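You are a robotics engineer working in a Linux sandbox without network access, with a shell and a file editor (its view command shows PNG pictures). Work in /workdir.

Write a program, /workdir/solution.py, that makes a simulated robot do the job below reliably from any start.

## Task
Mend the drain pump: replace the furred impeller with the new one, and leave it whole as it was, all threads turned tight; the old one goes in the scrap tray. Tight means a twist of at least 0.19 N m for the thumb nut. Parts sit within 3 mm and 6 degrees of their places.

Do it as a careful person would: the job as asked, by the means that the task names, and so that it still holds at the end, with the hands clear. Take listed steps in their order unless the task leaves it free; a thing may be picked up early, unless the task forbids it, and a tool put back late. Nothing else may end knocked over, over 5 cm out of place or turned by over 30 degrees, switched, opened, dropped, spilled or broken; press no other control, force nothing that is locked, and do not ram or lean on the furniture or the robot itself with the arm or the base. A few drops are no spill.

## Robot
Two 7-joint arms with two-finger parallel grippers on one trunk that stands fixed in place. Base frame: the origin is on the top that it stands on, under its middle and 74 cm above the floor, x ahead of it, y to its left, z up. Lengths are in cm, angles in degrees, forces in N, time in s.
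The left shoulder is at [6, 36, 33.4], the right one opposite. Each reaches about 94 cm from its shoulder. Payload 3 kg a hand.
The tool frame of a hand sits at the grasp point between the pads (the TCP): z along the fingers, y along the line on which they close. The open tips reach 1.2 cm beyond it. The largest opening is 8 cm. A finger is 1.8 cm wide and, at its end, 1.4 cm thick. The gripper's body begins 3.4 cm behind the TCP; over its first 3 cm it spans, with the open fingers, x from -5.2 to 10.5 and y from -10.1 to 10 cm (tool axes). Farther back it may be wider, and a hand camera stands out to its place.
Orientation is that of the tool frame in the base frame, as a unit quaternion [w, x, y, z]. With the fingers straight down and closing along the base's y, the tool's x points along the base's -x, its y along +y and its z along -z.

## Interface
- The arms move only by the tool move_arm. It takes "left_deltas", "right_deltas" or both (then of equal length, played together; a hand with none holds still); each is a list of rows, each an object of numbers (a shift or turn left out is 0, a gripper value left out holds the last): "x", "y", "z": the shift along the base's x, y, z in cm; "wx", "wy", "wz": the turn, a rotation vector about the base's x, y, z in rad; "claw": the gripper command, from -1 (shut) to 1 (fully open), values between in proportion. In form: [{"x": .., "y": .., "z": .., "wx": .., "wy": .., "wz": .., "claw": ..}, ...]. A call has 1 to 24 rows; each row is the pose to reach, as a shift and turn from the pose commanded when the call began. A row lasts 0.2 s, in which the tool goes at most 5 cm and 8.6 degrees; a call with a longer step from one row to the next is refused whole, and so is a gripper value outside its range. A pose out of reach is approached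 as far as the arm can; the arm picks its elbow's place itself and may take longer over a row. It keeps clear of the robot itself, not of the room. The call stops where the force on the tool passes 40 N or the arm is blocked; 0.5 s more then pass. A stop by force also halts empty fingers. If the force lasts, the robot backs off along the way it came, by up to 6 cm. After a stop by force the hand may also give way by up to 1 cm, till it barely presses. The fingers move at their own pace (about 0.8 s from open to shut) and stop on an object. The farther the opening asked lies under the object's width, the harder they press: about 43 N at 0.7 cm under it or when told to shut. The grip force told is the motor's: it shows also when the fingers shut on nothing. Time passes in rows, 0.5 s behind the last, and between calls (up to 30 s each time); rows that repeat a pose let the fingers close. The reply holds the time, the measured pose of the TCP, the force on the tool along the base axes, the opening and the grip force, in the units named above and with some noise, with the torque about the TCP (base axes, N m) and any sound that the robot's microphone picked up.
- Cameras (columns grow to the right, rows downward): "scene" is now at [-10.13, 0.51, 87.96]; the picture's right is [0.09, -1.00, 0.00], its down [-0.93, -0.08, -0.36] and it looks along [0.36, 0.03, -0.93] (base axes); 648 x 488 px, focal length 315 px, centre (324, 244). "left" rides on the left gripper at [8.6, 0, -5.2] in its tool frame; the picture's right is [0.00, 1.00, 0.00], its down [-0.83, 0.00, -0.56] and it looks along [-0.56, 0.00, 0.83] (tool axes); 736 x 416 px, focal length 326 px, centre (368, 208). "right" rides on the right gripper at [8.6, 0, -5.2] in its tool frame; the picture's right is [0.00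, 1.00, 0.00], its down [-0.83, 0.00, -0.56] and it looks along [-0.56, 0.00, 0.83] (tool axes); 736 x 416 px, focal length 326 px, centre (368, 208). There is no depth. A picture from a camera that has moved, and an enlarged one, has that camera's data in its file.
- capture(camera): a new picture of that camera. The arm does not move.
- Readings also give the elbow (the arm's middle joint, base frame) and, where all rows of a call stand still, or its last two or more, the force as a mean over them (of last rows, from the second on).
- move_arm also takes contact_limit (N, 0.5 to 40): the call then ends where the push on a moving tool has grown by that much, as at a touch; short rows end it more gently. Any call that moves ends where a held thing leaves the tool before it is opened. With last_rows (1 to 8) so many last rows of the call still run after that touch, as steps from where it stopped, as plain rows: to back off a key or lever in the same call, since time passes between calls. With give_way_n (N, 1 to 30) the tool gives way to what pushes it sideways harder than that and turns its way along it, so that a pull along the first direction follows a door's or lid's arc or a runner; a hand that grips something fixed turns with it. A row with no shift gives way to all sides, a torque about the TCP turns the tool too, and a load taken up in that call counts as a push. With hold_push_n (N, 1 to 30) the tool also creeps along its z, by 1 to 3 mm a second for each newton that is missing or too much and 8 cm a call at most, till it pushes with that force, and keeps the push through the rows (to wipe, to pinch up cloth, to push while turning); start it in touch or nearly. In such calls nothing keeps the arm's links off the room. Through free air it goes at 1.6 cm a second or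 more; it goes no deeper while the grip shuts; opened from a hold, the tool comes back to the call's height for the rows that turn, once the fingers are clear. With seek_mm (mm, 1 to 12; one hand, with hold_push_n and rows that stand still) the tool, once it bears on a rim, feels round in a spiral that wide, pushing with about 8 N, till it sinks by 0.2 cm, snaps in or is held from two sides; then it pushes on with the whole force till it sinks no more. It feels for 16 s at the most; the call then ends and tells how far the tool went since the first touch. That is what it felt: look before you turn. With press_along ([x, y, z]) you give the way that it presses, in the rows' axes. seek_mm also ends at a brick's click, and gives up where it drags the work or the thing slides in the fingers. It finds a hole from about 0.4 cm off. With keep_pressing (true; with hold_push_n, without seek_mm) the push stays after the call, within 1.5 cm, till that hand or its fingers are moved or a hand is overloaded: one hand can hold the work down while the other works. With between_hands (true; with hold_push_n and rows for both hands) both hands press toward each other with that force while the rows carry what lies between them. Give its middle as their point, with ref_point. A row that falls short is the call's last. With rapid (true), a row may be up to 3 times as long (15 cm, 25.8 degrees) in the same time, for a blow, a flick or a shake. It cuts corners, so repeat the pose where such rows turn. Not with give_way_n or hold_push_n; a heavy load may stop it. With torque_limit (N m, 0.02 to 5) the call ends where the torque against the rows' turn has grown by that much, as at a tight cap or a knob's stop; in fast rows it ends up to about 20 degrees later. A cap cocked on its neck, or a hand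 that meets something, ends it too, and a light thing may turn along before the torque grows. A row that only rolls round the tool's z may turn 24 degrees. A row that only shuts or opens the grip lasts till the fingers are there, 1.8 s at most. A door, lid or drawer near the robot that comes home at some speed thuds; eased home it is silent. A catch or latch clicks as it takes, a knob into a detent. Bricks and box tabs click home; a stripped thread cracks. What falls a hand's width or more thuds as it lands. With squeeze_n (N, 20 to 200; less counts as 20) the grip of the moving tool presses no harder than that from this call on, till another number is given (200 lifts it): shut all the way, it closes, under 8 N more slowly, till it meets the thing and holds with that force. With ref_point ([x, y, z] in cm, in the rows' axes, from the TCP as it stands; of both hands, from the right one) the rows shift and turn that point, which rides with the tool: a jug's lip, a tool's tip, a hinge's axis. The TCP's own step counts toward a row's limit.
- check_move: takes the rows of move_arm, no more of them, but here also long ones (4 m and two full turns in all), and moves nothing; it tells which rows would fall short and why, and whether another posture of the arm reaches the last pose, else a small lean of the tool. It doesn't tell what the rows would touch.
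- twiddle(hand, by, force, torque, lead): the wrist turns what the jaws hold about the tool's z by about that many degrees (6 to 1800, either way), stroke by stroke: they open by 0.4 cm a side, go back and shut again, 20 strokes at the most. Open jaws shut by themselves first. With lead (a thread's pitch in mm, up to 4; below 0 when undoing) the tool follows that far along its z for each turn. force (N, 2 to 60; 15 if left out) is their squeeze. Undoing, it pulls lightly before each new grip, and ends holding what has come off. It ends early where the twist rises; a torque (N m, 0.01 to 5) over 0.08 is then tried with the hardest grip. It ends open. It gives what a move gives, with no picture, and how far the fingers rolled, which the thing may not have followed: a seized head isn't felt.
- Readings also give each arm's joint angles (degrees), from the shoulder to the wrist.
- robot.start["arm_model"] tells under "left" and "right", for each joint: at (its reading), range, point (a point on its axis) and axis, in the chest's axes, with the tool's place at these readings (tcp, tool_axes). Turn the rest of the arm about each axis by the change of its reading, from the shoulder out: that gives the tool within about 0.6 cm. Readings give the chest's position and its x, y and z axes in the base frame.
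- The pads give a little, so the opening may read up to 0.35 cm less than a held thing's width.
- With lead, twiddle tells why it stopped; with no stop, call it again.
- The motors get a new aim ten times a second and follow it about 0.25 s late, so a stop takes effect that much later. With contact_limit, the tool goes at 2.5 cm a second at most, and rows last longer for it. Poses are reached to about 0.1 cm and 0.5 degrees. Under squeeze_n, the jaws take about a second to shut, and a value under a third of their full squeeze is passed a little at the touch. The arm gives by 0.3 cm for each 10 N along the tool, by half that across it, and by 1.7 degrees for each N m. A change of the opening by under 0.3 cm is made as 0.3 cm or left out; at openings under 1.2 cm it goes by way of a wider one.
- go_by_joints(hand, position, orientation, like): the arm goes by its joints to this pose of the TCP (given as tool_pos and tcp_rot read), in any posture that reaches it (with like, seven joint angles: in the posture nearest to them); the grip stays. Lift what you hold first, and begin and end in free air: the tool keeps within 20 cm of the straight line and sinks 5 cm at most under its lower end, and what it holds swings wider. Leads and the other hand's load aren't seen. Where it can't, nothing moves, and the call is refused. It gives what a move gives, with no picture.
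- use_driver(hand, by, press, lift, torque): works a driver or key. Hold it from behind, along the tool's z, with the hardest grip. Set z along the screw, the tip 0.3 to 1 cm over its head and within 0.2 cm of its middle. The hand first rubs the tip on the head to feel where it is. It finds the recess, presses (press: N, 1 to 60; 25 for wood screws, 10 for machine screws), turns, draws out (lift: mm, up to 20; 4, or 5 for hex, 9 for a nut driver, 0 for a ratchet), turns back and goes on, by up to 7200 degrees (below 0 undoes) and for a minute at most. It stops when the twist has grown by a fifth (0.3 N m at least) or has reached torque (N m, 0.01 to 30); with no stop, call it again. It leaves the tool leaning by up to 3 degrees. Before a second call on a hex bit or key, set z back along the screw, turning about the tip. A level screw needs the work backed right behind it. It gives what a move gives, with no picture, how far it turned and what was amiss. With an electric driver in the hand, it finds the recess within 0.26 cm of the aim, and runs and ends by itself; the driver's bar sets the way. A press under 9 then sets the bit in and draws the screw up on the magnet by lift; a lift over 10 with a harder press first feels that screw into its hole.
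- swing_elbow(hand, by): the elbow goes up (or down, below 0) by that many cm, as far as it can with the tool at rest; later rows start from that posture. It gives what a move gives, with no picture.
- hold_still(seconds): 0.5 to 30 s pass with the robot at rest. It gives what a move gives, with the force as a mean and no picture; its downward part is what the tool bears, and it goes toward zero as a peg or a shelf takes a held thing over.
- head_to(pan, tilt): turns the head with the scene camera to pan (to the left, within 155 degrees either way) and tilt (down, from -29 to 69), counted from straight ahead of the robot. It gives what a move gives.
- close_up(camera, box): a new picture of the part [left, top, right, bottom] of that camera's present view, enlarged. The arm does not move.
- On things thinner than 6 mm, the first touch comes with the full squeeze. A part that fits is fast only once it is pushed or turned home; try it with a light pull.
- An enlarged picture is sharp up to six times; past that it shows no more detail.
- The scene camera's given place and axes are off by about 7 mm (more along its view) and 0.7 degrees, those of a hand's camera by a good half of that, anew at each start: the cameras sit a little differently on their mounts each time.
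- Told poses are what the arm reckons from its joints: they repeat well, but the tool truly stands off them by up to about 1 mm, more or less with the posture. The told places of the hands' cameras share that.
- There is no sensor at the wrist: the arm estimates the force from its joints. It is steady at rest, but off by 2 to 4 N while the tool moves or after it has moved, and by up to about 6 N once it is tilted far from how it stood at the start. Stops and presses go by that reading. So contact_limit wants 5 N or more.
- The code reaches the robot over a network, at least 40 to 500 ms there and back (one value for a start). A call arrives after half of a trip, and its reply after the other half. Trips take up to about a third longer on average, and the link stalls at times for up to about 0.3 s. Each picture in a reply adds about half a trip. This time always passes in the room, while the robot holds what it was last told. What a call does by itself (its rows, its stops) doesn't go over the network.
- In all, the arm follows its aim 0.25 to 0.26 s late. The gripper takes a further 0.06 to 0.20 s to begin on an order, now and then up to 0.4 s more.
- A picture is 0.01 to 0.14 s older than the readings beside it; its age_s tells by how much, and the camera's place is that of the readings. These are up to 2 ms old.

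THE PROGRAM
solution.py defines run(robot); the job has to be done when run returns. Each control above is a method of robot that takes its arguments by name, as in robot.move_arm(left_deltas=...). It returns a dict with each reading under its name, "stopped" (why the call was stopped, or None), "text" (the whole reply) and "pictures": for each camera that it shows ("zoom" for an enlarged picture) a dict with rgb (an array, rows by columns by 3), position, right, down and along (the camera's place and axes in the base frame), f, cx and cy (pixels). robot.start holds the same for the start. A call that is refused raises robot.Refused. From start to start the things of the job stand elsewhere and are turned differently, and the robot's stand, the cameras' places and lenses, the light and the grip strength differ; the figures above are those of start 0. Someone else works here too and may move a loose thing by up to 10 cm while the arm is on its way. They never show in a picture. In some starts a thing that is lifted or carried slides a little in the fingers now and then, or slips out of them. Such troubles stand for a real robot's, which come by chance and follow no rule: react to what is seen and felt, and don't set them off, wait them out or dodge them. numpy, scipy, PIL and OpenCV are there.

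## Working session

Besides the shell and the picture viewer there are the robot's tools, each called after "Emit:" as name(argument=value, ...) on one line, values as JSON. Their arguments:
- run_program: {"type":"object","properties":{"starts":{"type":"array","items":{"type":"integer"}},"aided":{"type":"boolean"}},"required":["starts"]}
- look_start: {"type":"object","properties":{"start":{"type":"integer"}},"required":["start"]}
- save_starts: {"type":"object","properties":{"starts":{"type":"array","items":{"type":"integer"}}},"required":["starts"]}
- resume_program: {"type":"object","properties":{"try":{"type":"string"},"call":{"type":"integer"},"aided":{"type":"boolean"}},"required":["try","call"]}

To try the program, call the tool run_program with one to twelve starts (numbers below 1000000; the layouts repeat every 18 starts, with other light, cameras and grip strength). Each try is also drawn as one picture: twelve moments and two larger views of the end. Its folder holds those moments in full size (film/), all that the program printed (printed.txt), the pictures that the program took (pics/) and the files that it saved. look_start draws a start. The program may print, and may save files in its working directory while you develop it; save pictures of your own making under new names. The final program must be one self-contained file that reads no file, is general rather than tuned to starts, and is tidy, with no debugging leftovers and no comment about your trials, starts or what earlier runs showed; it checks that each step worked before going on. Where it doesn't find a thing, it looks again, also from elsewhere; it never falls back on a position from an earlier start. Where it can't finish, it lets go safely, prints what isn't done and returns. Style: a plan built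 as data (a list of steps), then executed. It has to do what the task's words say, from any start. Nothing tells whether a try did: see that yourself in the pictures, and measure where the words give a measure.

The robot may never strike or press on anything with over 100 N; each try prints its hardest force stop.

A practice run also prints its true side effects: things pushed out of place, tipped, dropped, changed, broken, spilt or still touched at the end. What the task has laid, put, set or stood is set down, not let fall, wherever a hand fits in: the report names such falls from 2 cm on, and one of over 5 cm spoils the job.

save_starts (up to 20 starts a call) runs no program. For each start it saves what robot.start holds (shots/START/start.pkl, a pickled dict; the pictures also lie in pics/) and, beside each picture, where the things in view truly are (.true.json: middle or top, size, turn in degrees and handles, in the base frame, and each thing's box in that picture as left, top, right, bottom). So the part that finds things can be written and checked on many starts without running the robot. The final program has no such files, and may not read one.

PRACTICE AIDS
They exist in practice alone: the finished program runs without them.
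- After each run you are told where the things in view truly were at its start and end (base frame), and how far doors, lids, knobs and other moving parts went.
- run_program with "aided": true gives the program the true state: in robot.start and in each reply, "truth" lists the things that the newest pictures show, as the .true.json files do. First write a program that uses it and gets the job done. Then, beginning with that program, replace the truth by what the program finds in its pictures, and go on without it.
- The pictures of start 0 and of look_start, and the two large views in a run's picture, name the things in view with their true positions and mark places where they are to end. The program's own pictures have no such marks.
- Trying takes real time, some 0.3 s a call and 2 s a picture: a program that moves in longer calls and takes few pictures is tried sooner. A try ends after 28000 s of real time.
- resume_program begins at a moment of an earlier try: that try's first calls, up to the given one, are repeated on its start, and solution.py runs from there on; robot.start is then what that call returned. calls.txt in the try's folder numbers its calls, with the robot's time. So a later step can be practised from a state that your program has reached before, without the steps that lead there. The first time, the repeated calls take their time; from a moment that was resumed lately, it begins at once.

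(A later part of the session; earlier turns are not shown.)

```bash
cd /workdir && wc -l my/p/*.py && cat my/p/e_bench.py
```

```text
  226 my/p/a_geometry.py
  172 my/p/b_things.py
  204 my/p/c_vision.py
  254 my/p/d_arm.py
  370 my/p/e_bench.py
  504 my/p/f_job.py
 1730 total
# ---------------------------------------------------------------- the bench: what stands where, and where an arm can go

HOVER, CEILING, ELBOW_ROOM, FOREARM_ROOM, JOINT_ROOM = 6.0, 46.0, 12.5, 6.5, 4.0
BACK_OF_BENCH = [Block((45, 150), (-200, 200), (0, 150))]


def leaning_cost(tools, most=80):
    """The cost of each tool pose for not pointing straight down: infinite where it leans too far or to a side."""
    lean = 180 - tilt_of(tools)
    return np.where((lean > most) | (np.abs(tools[:, 2, 1]) > 0.36), np.inf, lean / 5)


def shunning(tools, failed):
    """The extra cost of tool poses for being like one that has failed."""
    length, angle = apart(tools, failed)
    return np.where((length < 1.5) & (angle < 6), np.inf, 10 * np.exp(-length / 4 - angle / 25))


class Bench:
    def __init__(self, robot):
        self.arms = [Arm(robot, side) for side in ("left", "right")]
        self.pump, self.tray, self.leaflet = make_pump(), make_tray(), make_leaflet()
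        self.parts = [make_nut("left nut", STUD_Y), make_nut("right nut", -STUD_Y), make_plate(), make_housing(),
                      make_impeller("furred impeller", "tan"), make_impeller("new impeller", "blue")]
        self.things = {thing.name: thing for thing in (self.pump, self.tray, self.leaflet, *self.parts)}
        self.worker, self.overviews = None, []

    def bodies(self, *skip):
        """The bodies of all that has been found, without these things and what they carry."""
        found = [thing for thing in self.things.values() if not thing.lost and thing not in skip and thing.carrier not in skip]
        return [(POST + BASES, np.eye(4))] + [thing.body for thing in found]

    def other(self, arm):
        return self.arms[1 - self.arms.index(arm)]

    def carried_by(self, carrier):
        return [part for part in self.parts if part.carrier is carrier]

    # ---- going places

    def effort(self, arm, tools, opening, skip=(), margin=0.2, wary=True):
        """How awkward each tool pose is for an arm: infinite where it is out of reach or too near to something,
        and if wary, also where the arm has failed before."""
        balls, radii, span, bend = arm.posture(tools, opening)
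        swing = np.abs(arm.angles(tools)[0] - arm.easy_yaw(tools[:, :3, 3]))
        cost = (32 - span).clip(0) ** 2 / 10 + (span - 62).clip(0) ** 2 / 8 + (swing / 100) ** 2
        cost[(span < 20) | (span > 70.5) | (swing > WRIST_SWING) | (bend < LEAST_BEND)] = np.inf
        cost[room_below(tools, opening) < 0] = np.inf
        cost += sum(shunning(tools, refused) for refused in arm.refused if wary)
        arms = [(BASES, np.eye(4)), *(self.other(arm).bodies if arm is self.worker else ())]
        things = self.bodies(*skip)[1:] + [(BACK_OF_BENCH, self.pump.T)]
        for bodies, sizes, wished, weight in ((things, radii, 3.5, 1), ([(POST, np.eye(4))], radii.clip(0, 4.5), 8, 1 / 6),
                                              (arms, radii.clip(0, 4.5), 7, 1)):
            open_ = np.isfinite(cost)
            gaps = (distance(bodies, balls[open_]) - sizes).min(1, initial=FAR)
            cost[open_] += np.where(gaps < margin, np.inf, weight * (wished - gaps).clip(0) ** 2)
        return cost

    def add_effort(self, cost, weight, arm, tools, *details):
        """The costs with the weighted effort of the tool poses added; it is worked out only where they are finite."""
        cost, open_ = cost.copy(), np.isfinite(cost)
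        if open_.any():
            cost[open_] += weight * self.effort(arm, tools[open_], *details)
        return cost

    def effort_to_work(self, arm, tools, part, carrier):
        """The effort of coming down on each tool pose to take or leave a part there; on the pump, only upright."""
        on_pump = carrier is self.pump
        cost, skip = leaning_cost(tools, 4 if on_pump else 80), (part, self.pump) if on_pump else (part,)
        if on_pump and isinstance(part, Nut):
            low, high = self.free_swing(arm, part)
            cost += np.abs(arm.angles(tools)[0] - (low + high) / 2) / 3 + (2000 / (high - low) if high > low else np.inf)
        for rise, weight in ((0, 1), (HOVER / 2, 0.1), (HOVER, 0.1)):
            cost = self.add_effort(cost, weight, arm, raised(tools, rise), part.grip.opening, skip)
        return cost

    def free_swing(self, arm, nut):
        """The ends of the longest run of yaws through which a hand has room to turn on a nut's stud."""
        seat = self.pump.T @ nut.seats[0]
        yaws = arm.easy_yaw(seat[:3, 3]) + np.arange(-150, 151, 5)
        tools = np.array([nut.tool(yaw, seat) for yaw in yaws])
        free = np.isfinite(self.effort(arm, tools, nut.grip.opening, (nut, self.pump), margin=1.0))
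        runs = [list(run) for is_free, run in itertools.groupby(range(len(yaws)), free.__getitem__) if is_free]
        longest = max(runs, key=len, default=[0])
        return yaws[longest[0]], yaws[longest[-1]]

    def first_barred(self, arm, poses):
        """The index of the first pose that the arm can't follow with its elbow and forearm clear; their number if none.
        Where a joint of the shoulder or the wrist comes to its end, the robot swings the elbow round, so it may be anywhere."""
        joints, (low, high) = np.array([arm.joints, *arm.joints_along(poses)]), np.transpose(arm.model["range"])
        limbs, back = np.array([arm.limbs(angles) for angles in joints]), [(BACK_OF_BENCH, self.pump.T)]
        elbow = distance(back, limbs[:, :2]).min(1)
        to_end = np.delete(np.minimum(joints - low, high - joints), ELBOW_JOINT, axis=1).min(1)
        elbow[to_end < min(JOINT_ROOM, to_end[0] - 1)] = distance(back, arm.shoulder) - UPPER_ARM
        now, *slack = np.minimum(elbow - ELBOW_ROOM, distance(self.bodies(arm)[1:], limbs[:, 2:]).min(1) - FOREARM_ROOM)
        return min([arm.first_short(poses)] + [k for k, spare in enumerate(slack) if spare < min(0, now - 0.1)])

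    def clear_ways(self, arm, lead_in, goal, opening):
        """Ways on from a lead-in to a pose in free air that keep the hand and its load off all things, the lowest first."""
        start, load = [arm.aim, *lead_in][-1], self.carried_by(arm)
        for floor, swing in itertools.product(np.arange(min(start[2, 3], goal[2, 3]), CEILING + 3, 3), (False, True)):
            first, last = (raised(T, max(0, min(floor, CEILING) - T[2, 3])) for T in (start, goal))
            across = arm.crossing(first, last, swing)
            tools = np.array(lead_in + across)
            if (np.isfinite(self.effort(arm, tools, opening, load, margin=1.2, wary=False)).all()
                    and all(distance(self.bodies(part), apply_all(tools @ part.offset, part.hull)).min() > 1.8 for part in load)):
                yield lead_in + stretch(start, first) + across + stretch(last, goal)

    def travel(self, arm, goal, opening=None, onward=()):
        """Go to a pose, if need be by first stepping out from the trunk, where there is a way and the arm can go onward.
        An empty hand opens as asked on the way."""
        for lead_in in ([], stretch(arm.aim, pose((12, 0, 0)) @ arm.aim)):
            for way in itertools.islice(self.clear_ways(arm, lead_in, goal, max(arm.width, opening or 0)), 6):
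                whole = [*way, *onward]
                barred = self.first_barred(arm, whole)
                if barred == len(whole):
                    arm.move(way, opening)
                    return True
                if barred >= len(way) - 2:
                    return False
        return False

    def go_over_easiest(self, arm, tools, cost, opening=None, rise=HOVER):
        """Go to rise above the cheapest tool pose that the arm can come down on from there; gives its index, or None."""
        arm.raise_elbow()
        for _ in range(40):
            best = cost.argmin()
            if not np.isfinite(cost[best]):
                return None
            over = raised(tools[best], rise)
            if self.travel(arm, over, opening, stretch(over, tools[best], 2)):
                return best
            arm.refused.append(tools[best])
            cost = cost + shunning(tools, tools[best])
        return None

    def overview_pose(self, arm, turn):
        return pose((30, 20 * arm.sign, CEILING), pointing_down(-turn * arm.sign, 18))

    def park(self, arm):
        """Swing an arm out to its own side, or else draw it in before its shoulder or back to where it overlooked the bench."""
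        places = [pose(arm.shoulder * (1, 1, 0) + rot("z", turn * arm.sign) @ (out, 0, height), pointing_down(turn * arm.sign))
                  for out, turn, height in ((44, 60, 38), (44, 90, 38), (17, 0, 42), (17, -20, 42))]
        arm.raise_elbow()
        if not any(self.travel(arm, place) for place in [*places, self.overview_pose(arm, 90)]):
            raise Trouble(f"the {arm.side} arm can't get out of the way")

    def put_to_work(self, arm):
        if arm is not self.worker:
            self.park(self.other(arm))
            self.worker = arm
        if not arm.calibrated:
            self.calibrate(arm)

    # ---- looking

    def view_of(self, arm, point, away, wish, earlier=()):
        """A picture with this point in its middle, if possible from so far away, near the wished yaw, and unlike earlier ones."""
        choices = lattice(range(0, 360, 15), (-15, 0, 15, 30), (away, away + 12))
        tools = np.array([pose(point, pointing_down(yaw, pitch)) @ pose(-apply(CAMERA_MOUNT, (0, 0, far)))
                          for yaw, pitch, far in choices])
        (yaws, pitches, fars), cams = choices.T, tools @ CAMERA_MOUNT
        cost = self.effort(arm, tools, WIDE, margin=2) + np.abs(wrapped(yaws - wish)) / 6 + np.abs(pitches) / 10
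        cost += 30 * (fars > away) + 10 * (pitches < 0)
        cost += 20 * np.array([hidden(self.bodies()[:1], cam[:3, 3], np.array([point]))[0] for cam in cams])
        cost += sum(40 * np.exp(-(tilt_of(inverse(view.cam) @ cams) / 25) ** 2) for view in earlier)
        cost[tools[:, 2, 3] > CEILING] = np.inf
        return None if self.go_over_easiest(arm, tools, cost, WIDE, rise=0) is None else arm.look()

    def survey(self):
        """Find the leaflet, the pump, the tray and the new impeller from above; look from more sides while one is missing."""
        wanted = {self.leaflet: 1.5, self.pump: 1.0, self.tray: 1.5, self.things["new impeller"]: 0.7}
        arms = sorted(self.arms, key=lambda arm: arm.sign * arm.T[1, 3])
        for arm in arms:
            inward = pose((30, 20 * arm.sign, max(arm.T[2, 3], 35)), arm.T[:3, :3])
            arm.move(stretch(arm.aim, inward), WIDE)
        for turns in ((45, 135, 90), (180, -45, 0)):
            for arm, turn in itertools.product(arms, turns):
                arm.move(arm.crossing(arm.aim, self.overview_pose(arm, turn)))
                self.overviews.append(arm.look())
            for thing in wanted:
                thing.lost = True
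            for thing, step in wanted.items():
                T, score = sweep(thing, self.overviews, self.bodies(), (40, 0, 0), 54, step)
                if score > 0.8:
                    thing.stand(T)
            if not any(thing.lost for thing in wanted):
                break
        for thing in wanted:
            if thing.lost and thing is not self.leaflet:
                raise Trouble(f"the {thing.name} is nowhere to be seen")
        if self.pump.T[:2, 0] @ self.pump.T[:2, 3] < 0:
            self.pump.stand(self.pump.T @ upright(yaw=180))
        for part in self.parts[:-1]:
            part.stand(self.pump.T @ part.seats[0], self.pump)

    def calibrate(self, arm):
        """Learn how the arm's camera sits on the hand, and where the pump is, from its finger pads and three views."""
        pump, easy = self.pump, arm.easy_yaw(self.pump.T[:3, 3])
        middle = apply(pump.T, (0, 0, 8))
        views = [self.view_of(arm, middle, away, easy + turn) for away, turn in ((30, 0), (21, -75), (21, 75))]
        views = [view for view in views if view]
        if len(views) < 2:
            raise Trouble(f"the {arm.side} hand can't look at the pump")

        def pad_terms(fix):
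            return [(view, pad_edges(arm.width), lambda x, view=view: (view.mount @ fix @ nudge(x[:6]), view.tool), [])
                    for view in views]

        def pump_terms(fix, T):
            pieces = [(pump.shapes, np.eye(4))] + [(part.shapes, part.offset) for part in self.carried_by(pump)]
            return [(view, shapes, lambda x, view=view, offset=offset: (view.mount @ fix @ nudge(x[:6]), T @ upright(*x[6:]) @ offset),
                     [(other, T @ place) for other, place in pieces if other is not shapes] + self.bodies(pump))
                    for view in views for shapes, offset in pieces]

        x, _ = best_fit(pad_terms(np.eye(4)), (0.3, 0.3, 0.5, 0.01, 0.01, 0.01), 40, 0.9)
        fix, guesses = nudge(x[:6]), [upright(*pump.T[:2, 3], 0, yaw_of(pump.T))]
        for view in views:
            view.cam = view.mount @ fix
        if not any(other.calibrated for other in self.arms):
            rough, _ = sweep(pump, views, self.bodies(pump), guesses[0][:3, 3], 3, 0.5)
            guesses = [rough, rough @ upright(yaw=180)]
        spread = (0.15, 0.1, 0.15, 0.5, 0.5, 0.5, 0.3, 0.3, 0.05, 1.5)
        fits = [(*best_fit(pad_terms(fix) + pump_terms(fix, T), spread, 4, 0.7), T) for T in guesses]
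        x, support, T = max(fits, key=lambda found: found[1])
        if support < SEEN:
            raise Trouble(f"the {arm.side} camera's pictures don't match the pump")
        arm.fix, arm.calibrated = fix @ nudge(x[:6]), True
        pump.stand(T @ upright(*x[6:]))

    def refresh_pump(self, view):
        others = self.bodies(self.pump) + [part.body for part in self.carried_by(self.pump)]
        T, support = fit_body([view], *self.pump.body, others, (0.08, 0.08, 0.005, 0.01, 0.01, 0.1))
        if support > SEEN:
            self.pump.stand(T)

    def fit_part(self, view, part, start):
        """The pose near start at which a picture shows a part that is at rest, and the share of its outline found."""
        across, along = part.play if part.carrier is self.pump else (0.2, 0.01)
        spread = (across, across, along, 0.1, 0.1, 4) if part.level else (0.1, 0.1, 0.1, 2, 2, 2)
        return fit_body([view], part.shapes, start, self.bodies(part), spread, tries=6)

    def see_on_pump(self, view, part):
        """Whether the picture shows the part on the pump, about where it is believed to be; notes its exact pose."""
        self.refresh_pump(view)
        T, support = self.fit_part(view, part, part.T)
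        if support > SEEN:
            part.stand(T, self.pump)
        return support > SEEN

    def see_loose(self, view, thing, reach=14):
        """Whether the picture shows a loose thing within reach of where it was last; notes its pose."""
        last, step = thing.T, max(0.3, reach / 70) if thing in self.parts else 0.8
        T, score = sweep(thing, [view], self.bodies(thing, thing.carrier or thing), last[:3, 3], reach, step)
        seen = score > 0.35
        if thing in self.parts:
            yaws = range(0, thing.symmetry, 15) if thing.symmetry < 90 else [0]
            starts = [last] + [T @ upright(yaw=yaw) for yaw in yaws if seen and thing.level]
            T, support = max((self.fit_part(view, thing, start) for start in starts), key=lambda found: found[1])
            seen = support > SEEN
        if seen:
            turns = round(wrapped(yaw_of(last) - yaw_of(T)) / thing.symmetry)
            thing.stand(T @ upright(yaw=turns * thing.symmetry), thing.carrier)
        return seen

    def lookalikes(self, part):
        """The bodies, not being parts, that have this part's colour."""
        return [(COIL, self.pump.T)] if part.colour == "brass" else []

    def best_lie(self, views, part, starts, dismissed, spread=(0.4, 0.4, 0.4, 8, 8, 8)):
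        """Fit a part from each start, away from its twin and from dismissed places.
        Gives the best credit, for outline, colour, being in sight and resting on something, and that pose."""
        others = self.bodies(part)
        colours = [view.likeness(part.colour) * view.uncovered(self.lookalikes(part)) for view in views]
        taken = dismissed + [other.centre for other in self.parts if other is not part and other.radius == part.radius]

        def tried(start):
            T, support = fit_body(views, part.shapes, start, others, spread)
            hull, centre = apply(T, part.hull), apply(T, part.hull.mean(0))
            inner = centre + 0.7 * (hull - centre)
            pixels = [view.project(inner[view.shows(inner, others)]).astype(int) for view in views]
            shown = np.concatenate([colour[uv[:, 1], uv[:, 0]] for colour, uv in zip(colours, pixels)])
            if len(shown) < len(inner) / 2 or any(np.linalg.norm(centre - place) < 1.5 for place in taken):
                return 0.0, T
            gap = min(hull[:, 2].min(), distance(others, np.vstack([hull, T[:3, 3]])).min())
            doubts = (1 - len(shown) / len(views) / len(inner)) / 4, (0.7 - shown.mean()) / 2, max(-gap - 0.1, gap - 0.7)
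            return support - np.clip(doubts, 0, 0.25).sum(), T
        return max(map(tried, starts), key=lambda pair: pair[0])

    def see_fallen(self, views, part, T, reach, dismissed):
        """How well, and in which pose, pictures from several sides best show the part lying within reach of T."""
        supports, cover = self.bodies(part, self.leaflet)[1:], self.bodies(self.pump, self.tray, part) + self.lookalikes(part)
        middle = apply(T, part.hull.mean(0)) * (1, 1, 0)
        credit, T = self.best_lie(views, part, [T, *(raised(self.pump.T @ part.seats[0], by) for by in (0, 0.8))], dismissed)
        for least, most in ((0, 20), (40, 180)):
            if credit < 0.85:
                starts = scan(part, views, orientations(part, least, most), middle, supports, cover, reach)
                credit, T = self.best_lie(views, part, [T, *starts[:20]], dismissed)
        half = pose((0, 0, part.hull[:, 2].max() / 2))
        flips = [pose(turn=rot("x", angle)) @ inverse(half) for angle in (0, 180)]
        spun = [T @ half @ flip @ upright(yaw=spin) for flip in flips for spin in range(0, part.symmetry, 20)]
        flat = [upright(*(T @ half)[:2, 3], 0, yaw_of(T)) @ half @ flip for flip in flips]
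        credit, T = self.best_lie(views, part, flat, dismissed, (0.4, 0.4, 0.02, 0.1, 0.1, 8))
        return max((credit + 0.04, T), self.best_lie(views, part, spun, dismissed), key=lambda pair: pair[0])

    def note_lie(self, part, T):
        """Note that a part has been found at this pose: on its place on the pump, in the tray or loose."""
        off_seat = (inverse(self.pump.T) @ T)[:3, 3] - part.seats[0, :3, 3]
        in_tray = np.abs(apply(inverse(self.tray.T) @ T, part.hull.mean(0)))
        carrier, floor = (self.tray, TRAY_FLOOR) if np.all(in_tray < (5.9, 4.4, 3)) else (None, 0)
        if tilt_of(T) < 4 and np.hypot(*off_seat[:2]) < 0.3 and -0.3 < off_seat[2] < 1.2:
            part.stand(upright(*T[:3, 3], yaw_of(T)), self.pump)
        elif tilt_of(T) < 5 and T[2, 3] < floor + 0.25:
            part.stand(upright(*T[:2, 3], floor, yaw_of(T)), carrier)
        else:
            part.stand(T, carrier)

    def views_of(self, point, away):
        """Pictures of a point from up to three sides, taken one by one."""
        views = []
        for turn in (0, 115, -115):
            view = self.view_of(self.worker, point, away, self.worker.easy_yaw(point) + turn, views)
            if view:
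                views.append(view)
                yield view

    def search(self, thing):
        """Look for a loose thing from several sides, first at its last place and then around it; look closely at a find."""
        last, dismissed = thing.T, []
        for shift in ((0, 0, 0), *circle(20, 0, 6), *circle(40, 0, 10)):
            guess, views = pose(shift) @ last, []
            for view in self.views_of(np.r_[guess[:2, 3], 3], 29):
                if not thing.lost and self.see_loose(view, thing, reach=40):
                    return
                views.append(view)
            for _ in range(2 if thing in self.parts and len(views) > 1 else 0):
                credit, T = self.see_fallen(views, thing, guess, 15, dismissed)
                if credit < 0.5:
                    break
                centre = apply(T, thing.hull.mean(0))
                close = list(self.views_of(centre, 15 + thing.radius))
                credit, T = self.see_fallen(close if len(close) > 1 else close + views, thing, T, 3, dismissed)
                if credit > 0.65:
                    self.note_lie(thing, T)
                    return
                dismissed.append(centre)
        raise Trouble(f"the {thing.name} can't be found")

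    def bareness(self, views, places, radius):
        """For each place, the share of the bench within this radius that the pictures show bare; below 0 if they show something."""
        points = (places[:, None] + np.vstack([circle(radius, 0, 16), circle(radius / 2, 0, 8), [(0, 0, 0)]])).reshape(-1, 3)
        grey, seen = np.zeros(len(points)), np.zeros(len(points))
        for view in views:
            shown = view.shows(points, self.bodies())
            u, v = view.project(points[shown]).astype(int).T
            grey[shown] += view.likeness("grey")[v, u] > 0.2
            seen += shown
        grey, seen = grey.reshape(len(places), -1), seen.reshape(len(places), -1)
        return np.where((2 * grey < seen).sum(1) > 1, -1, (seen > 0).mean(1))

    def free_spots(self, part):
        """Upright poses on the bare bench around the pump, places by yaws, and the room that the part has in each."""
        offsets = np.arange(-36, 37, 3)
        places = self.pump.T[:3, 3] * (1, 1, 0) + lattice(offsets, offsets, [0])
        places = places[self.bareness(self.overviews, places, part.radius + 3) > 0.5]
        spots = np.array([upright(*place, yaw) for place in places for yaw in range(0, 360, 30)]).reshape(-1, 12, 4, 4)
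        footprint = np.unique(np.c_[part.hull[:, :2].round(), np.ones(len(part.hull))], axis=0)
        return spots, distance(self.bodies(part), apply_all(spots, footprint)).min(2)
```

```bash
cd /workdir && cat my/p/d_arm.py
```

```text
# ---------------------------------------------------------------- the arms

CAMERA_MOUNT = pose((8.626, 0, -5.183), rot("y", -34.2) @ rot("z", 90))
UPPER_ARM, FOREARM, WRIST_OFFSET, HAND_LENGTH = 32.66, 39.28, 8.8, 21.04
FOREARM_BALLS = ((0, 0), (0.15, 0), (0.3, 0), (0.45, 0), (0, 7.5), (0.2, 7.5))
WRIST_SWING, LEAST_BEND, ELBOW_JOINT = 155, -8, 3
TRAVEL_STEP, TURN_STEP, ROLL_STEP, ROWS = 3.0, 8.0, 23.0, 24
SHUT, WIDE = 0.0, 8.0
FEEL, CREEP, GIVE = 8.0, 0.1, 0.015

POST = [Rod(4.7, 0, 6), Rod(2.2, 0, 9), Block((-10, 8), (-2.5, 2.5), (8.5, 10.5)), Rod(2.2, 0, 80, (0, 0, 10), rot("y", -11))]
BASES = [shape for side in (-1, 1) for shape in (
    Block((-9.4, 13), (27 * side, 45 * side), (0, 5)), Rod(7, 0, 24, (6, 36 * side, 0)), Rod(7.5, 24, 41, (6, 36 * side, 0)))]


def finger_shapes(width):
    return [shape for s in (-1, 1) for shape in (
        Block((-0.85, 0.85), (s * (width / 2 + 0.05), s * (width / 2 + 1.4)), (-0.55, 1), plain=True),
        Block((-1, 1), (s * (width / 2 + 1), s * (width / 2 + 2.6)), (-3.4, -0.6), plain=True))]


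def pad_edges(width):
    """The edges of the finger pads as the hand's own camera sees them."""
    return [Lines(((0.88, inner, 0.97), (0.88, outer, 0.97)), ((0.88, outer, 0.8), (0.88, outer, -0.52)),
                  ((-0.88, inner, -0.52), (-0.88, outer * 0.98, -0.52)), ((-0.88, inner, -0.52), (-0.88, inner, 0.1)))
            for inner, outer in ((s * width / 2, s * (width / 2 + 0.925)) for s in (-1, 1))]


def hand_balls(opening):
    """The hand as balls in the tool frame: their middles and radii."""
    def on_fingers(xs, outs, zs):
        return lattice(xs, np.outer((-1, 1), np.add(outs, opening / 2)).ravel(), zs)
    groups = [(on_fingers((-0.47, 0.47), (0.43, 1), (0.77, -0.05)), 0.45), (on_fingers([0], [1.2], [-1.2]), 1.0),
              (on_fingers([0], [1.7], [-2.6]), 1.0), (lattice((-1.2, 1.2), np.linspace(-9.1, 9.1, 11), [-4.4]), 1.05),
              (lattice([0], np.linspace(-8, 8, 7), [-8]), 2.5), (lattice([-4], (-0.5, 0.5), (-6, -8)), 1.5),
              (lattice((8.5, 10), (-0.5, 0.5), (-5.6, -7.6)), 1.25), (lattice([5], [0], [-9]), 2.5),
              (lattice([0], [0], (-13, -18, -23, -27)), 5.0), (lattice([4.4], [4.4], [-14.5]), 3.0)]
    return np.vstack([middles for middles, _ in groups]), np.concatenate([np.full(len(middles), r) for middles, r in groups])


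def room_below(tools, opening):
    """How far the hand may sink from each tool pose before it is all but on the bench."""
    middles, radii = hand_balls(opening)
    tips = tools[..., 2, 3] - np.abs(tools[..., 2, :3]) @ np.add(FINGER_TIP, (0, opening / 2 + 1.4, 0))
    others = apply_all(tools, middles[radii >= 1])[..., 2] - radii[radii >= 1]
    return np.minimum(tips - 0.1, others.min(-1) - 0.4)


def most_upright(part, grasp):
    """The pose, tipped as little as the hand allows and on the bench or just over it, in which this grasp can leave a part."""
    turns = Rotation.from_rotvec(np.outer(range(-175, 181, 5), grasp[:3, 1]), degrees=True).as_matrix()
    poses = np.array([pose((0, 0, -(part.hull @ turn[2]).min()), turn) for turn in turns])
    gaps = -room_below(poses @ grasp, part.grip.opening).clip(None, 0)
    best = np.where((gaps < 1.2) & (tilt_of(poses @ grasp) > 101), tilt_of(poses) + 15 * gaps, np.inf).argmin()
    return raised(poses[best], gaps[best] + 0.01 * (gaps[best] > 0))


def stretch(start, goal, step=TRAVEL_STEP):
    """Evenly spaced poses on the straight way to a goal that is turned by less than half a turn."""
    length, angle = apart(start, goal)
    count = max(1, math.ceil(length / step), math.ceil(angle / TURN_STEP))
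    turn = Rotation.from_matrix(goal[:3, :3] @ start[:3, :3].T).as_rotvec()
    return [pose(start[:3, 3] + share * (goal - start)[:3, 3], Rotation.from_rotvec(share * turn).as_matrix() @ start[:3, :3])
            for share in np.arange(1, count + 1) / count]


def rolling(start, degrees, rise=0.0, step=ROLL_STEP):
    """Poses that turn a downward tool about the upright; above 0 undoes a right-hand thread."""
    count = max(1, math.ceil(abs(degrees) / step))
    return [raised(start, share * rise) @ upright(yaw=-share * degrees) for share in np.arange(1, count + 1) / count]


class Arm:
    """One arm with its gripper and camera. T is where the tool is, aim where it was last told to be."""

    def __init__(self, robot, side):
        self.robot, self.side, self.sign = robot, side, 1 if side == "left" else -1
        self.model, self.chest = robot.start["arm_model"][side], np.array(robot.start["chest position"])
        self.shoulder = self.chest + self.model["point"][0]
        self.fix, self.calibrated, self.refused = np.eye(4), False, []
        self.read(robot.start)
        self.aim = self.T

    def read(self, reply):
        def value(name):
            return reply[f"{self.side}_{name}"]
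        w, x, y, z = value("tcp_rot")
        self.T = pose(value("tool_pos"), Rotation.from_quat((x, y, z, w)).as_matrix())
        self.width, self.joints = value("width"), np.array(value("joint angles"))
        self.force, self.twist = np.array(value("contact_force")), value("ft_torque")[2]

    @property
    def yaw(self):
        return self.angles(self.aim)[0]

    def look(self):
        """Take a picture. The tool has to hang free: its pose is also taken as its aim."""
        view = View(self.robot.capture(camera=self.side)["pictures"][self.side], self.T[:3, 3], self.width, self.fix)
        self.T = self.aim = view.tool
        return view

    def rows(self, poses, **extra):
        rows, last = [], np.zeros(3)
        for T in poses:
            turn = Rotation.from_matrix(T[:3, :3] @ self.aim[:3, :3].T).as_rotvec()
            last = min((turn + 2 * math.pi * k * unit(turn) for k in (0, -1)), key=lambda way: np.linalg.norm(way - last))
            numbers = map(float, [*(T - self.aim)[:3, 3], *last])
            rows.append(dict(zip(("x", "y", "z", "wx", "wy", "wz"), numbers), **extra))
        return {f"{self.side}_deltas": rows}

    def move(self, poses, opening=None, **options):
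        """Go through the poses. Gives True where a limit among the options ended the motion."""
        claw = {} if opening is None else {"claw": opening / 4 - 1}
        for first in range(0, len(poses), ROWS):
            some = poses[first:first + ROWS]
            try:
                reply = self.robot.move_arm(**self.rows(some, **claw), **options)
            except self.robot.Refused as refusal:
                raise Trouble(f"a move was refused: {refusal}") from refusal
            self.read(reply)
            stop = reply["stopped"] or ("out of reach" if "out of reach" in reply["text"] else None)
            self.aim = self.T if stop else some[-1]
            if stop and ("as much as was asked" in stop or "by the amount asked" in stop):
                return True
            if stop and ("out of reach" in stop or "blocked" in stop):
                self.refused.append(some[-1])
            if stop:
                raise Trouble(f"the {self.side} arm was stopped: {stop}")
        return False

    def jaws(self, opening, **options):
        self.move([self.aim], opening, **options)

    def feel_to(self, *goals, limit=FEEL, step=0.5):
        """Go straight from goal to goal, gently; gives True at a touch."""
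        poses = [self.aim]
        for goal in goals:
            poses += stretch(poses[-1], goal, step)
        return self.move(poses[1:], contact_limit=limit)

    def come_down(self, tool, beyond=0.0, limit=FEEL):
        """Come straight down on a pose, making good the arm's own error shortly before; gives True at a touch."""
        for _ in range(2):
            if not self.feel_to(raised(tool, self.aim[2, 3] - tool[2, 3] - 0.3), raised(tool, 2.7), limit=limit):
                break
        else:
            return True
        self.aim = self.T
        return self.feel_to(raised(tool, 2.4), raised(tool, -beyond), limit=limit, step=0.2)

    def press(self, force, depth):
        """Creep straight down till the push reaches the force, then ease off; the aim sinks by the depth at most.
        How the arm bends sideways under the load is made good on the way."""
        place, idle = self.T[:3, 3], self.force
        for way, push in ((-1, force), (1, FEEL)):
            for _ in range(round(depth / CREEP)):
                if way * (self.force[2] - push) < 0:
                    break
                amends = (place - self.T[:3, 3] + GIVE * (self.force - idle)) * (1, 1, 0)
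                self.move(stretch(self.aim, raised(pose(amends) @ self.aim, way * CREEP), CREEP / 2.5))
        self.move([pose((place - self.aim[:3, 3]) * (1, 1, 0)) @ self.aim])

    def raise_elbow(self):
        """Bring the elbow back up once it has wandered far round."""
        if abs(self.joints[2]) > 40:
            with contextlib.suppress(self.robot.Refused):
                self.read(self.robot.swing_elbow(hand=self.side, by=20))
                self.aim = self.T

    def first_short(self, poses):
        """The index of the first pose that the robot says it would not reach; their number if none."""
        some = np.unique(np.linspace(len(poses) - 1, 0, ROWS).round().astype(int))
        found = re.search(r"fall short: rows? (\d+)", self.robot.check_move(**self.rows([poses[k] for k in some]))["text"])
        return some[int(found.group(1)) - 1] if found else len(poses)

    def links(self, joints):
        """The tool's pose, and each joint's point and axis, at these joint angles."""
        T, points, axes = pose(self.chest), [], []
        for point, axis, angle in zip(self.model["point"], self.model["axis"], np.radians(joints - self.model["at"])):
            points.append(apply(T, point))
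            axes.append(T[:3, :3] @ axis)
            turn = cv2.Rodrigues(np.multiply(axis, angle))[0]
            T = T @ pose(point - turn @ point, turn)
        return T @ pose(self.model["tcp"], np.transpose(self.model["tool_axes"])), np.array(points), np.array(axes)

    @property
    def bodies(self):
        """The hand, the shoulder, the upper arm and the forearm as they stand now."""
        _, points, axes = self.links(self.joints)
        found = [([Block((-5.2, 10.5), (-10.1, 10), (-11, 1.2)), Rod(6, -31, -11)], self.T)]
        for start, end in (points[1] + np.outer((-7, 7), axes[1]), points[[1, 2]], points[[3, 5]]):
            turn = Rotation.align_vectors([end - start], [(0, 0, 1)])[0].as_matrix()
            found.append(([Rod(6, -5, np.linalg.norm(end - start) + 5)], pose(start, turn)))
        return found

    def joints_along(self, poses):
        """The joint angles at each pose, as the robot turns its joints as little as it can."""
        joints, found = self.joints, []
        for goal in poses:
            for share in (1 / 3, 1 / 2, 1):
                T, points, axes = self.links(joints)
                slopes = np.c_[np.cross(axes, T[:3, 3] - points) / 100, axes].T
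                gap = np.r_[(goal - T)[:3, 3] / 100, cv2.Rodrigues(goal[:3, :3] @ T[:3, :3].T)[0].ravel()]
                joints = joints + np.degrees(slopes.T @ np.linalg.solve(slopes @ slopes.T + 1e-5 * np.eye(6), share * gap))
            found.append(joints)
        return found

    def limbs(self, joints):
        """The two bends of the elbow, then the middles of the forearm's balls, at these joint angles."""
        _, points, axes = self.links(joints)
        return [*points[2:4], *(points[4] + share * (points[3] - points[4]) - aside * axes[5] for share, aside in FOREARM_BALLS)]

    def easy_yaw(self, places):
        """The yaw in the middle of the wrist's range, for a tool at each place."""
        out = places - self.shoulder
        return np.degrees(np.arctan2(out[..., 1], out[..., 0])) - 45 * self.sign

    def angles(self, tools):
        """Yaw, pitch and roll of tool poses, with the yaw counted within the wrist's range."""
        yaw, roll, pitch = Rotation.from_matrix(tools[..., :3, :3] @ rot("y", 180)).as_euler("ZXY", degrees=True).T
        easy = self.easy_yaw(tools[..., :3, 3])
        return easy + wrapped(yaw - easy), pitch, roll

    def crossing(self, start, goal, swing=False):
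        """Poses from start to goal that keep the wrist in its range: straight, or swinging round the shoulder."""
        def numbers(T):
            x, y, z = T[:3, 3] - self.shoulder
            return np.array([*((math.hypot(x, y), math.atan2(y, x)) if swing else (x, y)), z, *self.angles(T)])

        def tool(a, b, z, *angles):
            x, y = (a * math.cos(b), a * math.sin(b)) if swing else (a, b)
            return pose(self.shoulder + (x, y, z), pointing_down(*angles))

        fine = np.array([tool(*row) for row in np.linspace(numbers(start), numbers(goal), 25)])
        lengths, angles = apart(fine[1:], fine[:-1])
        count = max(1, math.ceil(24 * max(lengths.max() / TRAVEL_STEP, angles.max() / TURN_STEP)))
        return [tool(*row) for row in np.linspace(numbers(start), numbers(goal), count + 1)[1:]]

    def posture(self, tools, opening):
        """For many tool poses at once, with the elbow up: the balls that make up the hand and the forearm,
        the arm's stretch, and how far the hand is bent down from the forearm."""
        middles, radii = hand_balls(opening)
        hand, axis = apply_all(tools, middles), tools[:, :3, 2]
        out = tools[:, :3, 3] - HAND_LENGTH * axis - self.shoulder
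        right = unit(np.cross(axis, out))
        out -= WRIST_OFFSET * np.cross(right, axis)
        span, way = np.linalg.norm(out, axis=1, keepdims=True), unit(out)
        along = (span ** 2 + UPPER_ARM ** 2 - FOREARM ** 2) / (2 * span)
        elbow = along * way + np.sqrt(np.maximum(UPPER_ARM ** 2 - along ** 2, 0)) * unit((0, 0, 1) - way[:, 2:] * way)
        forearm = np.stack([out + share * (elbow - out) + aside * right for share, aside in FOREARM_BALLS], axis=1)
        bend = np.degrees(np.arcsin((np.cross(axis, unit(out - elbow)) * unit(np.cross(way, (0, 0, 1)))).sum(1)))
        balls = np.concatenate([hand, self.shoulder + forearm], axis=1)
        return balls, np.r_[radii, [5.5] * len(FOREARM_BALLS)], span[:, 0], bend
```

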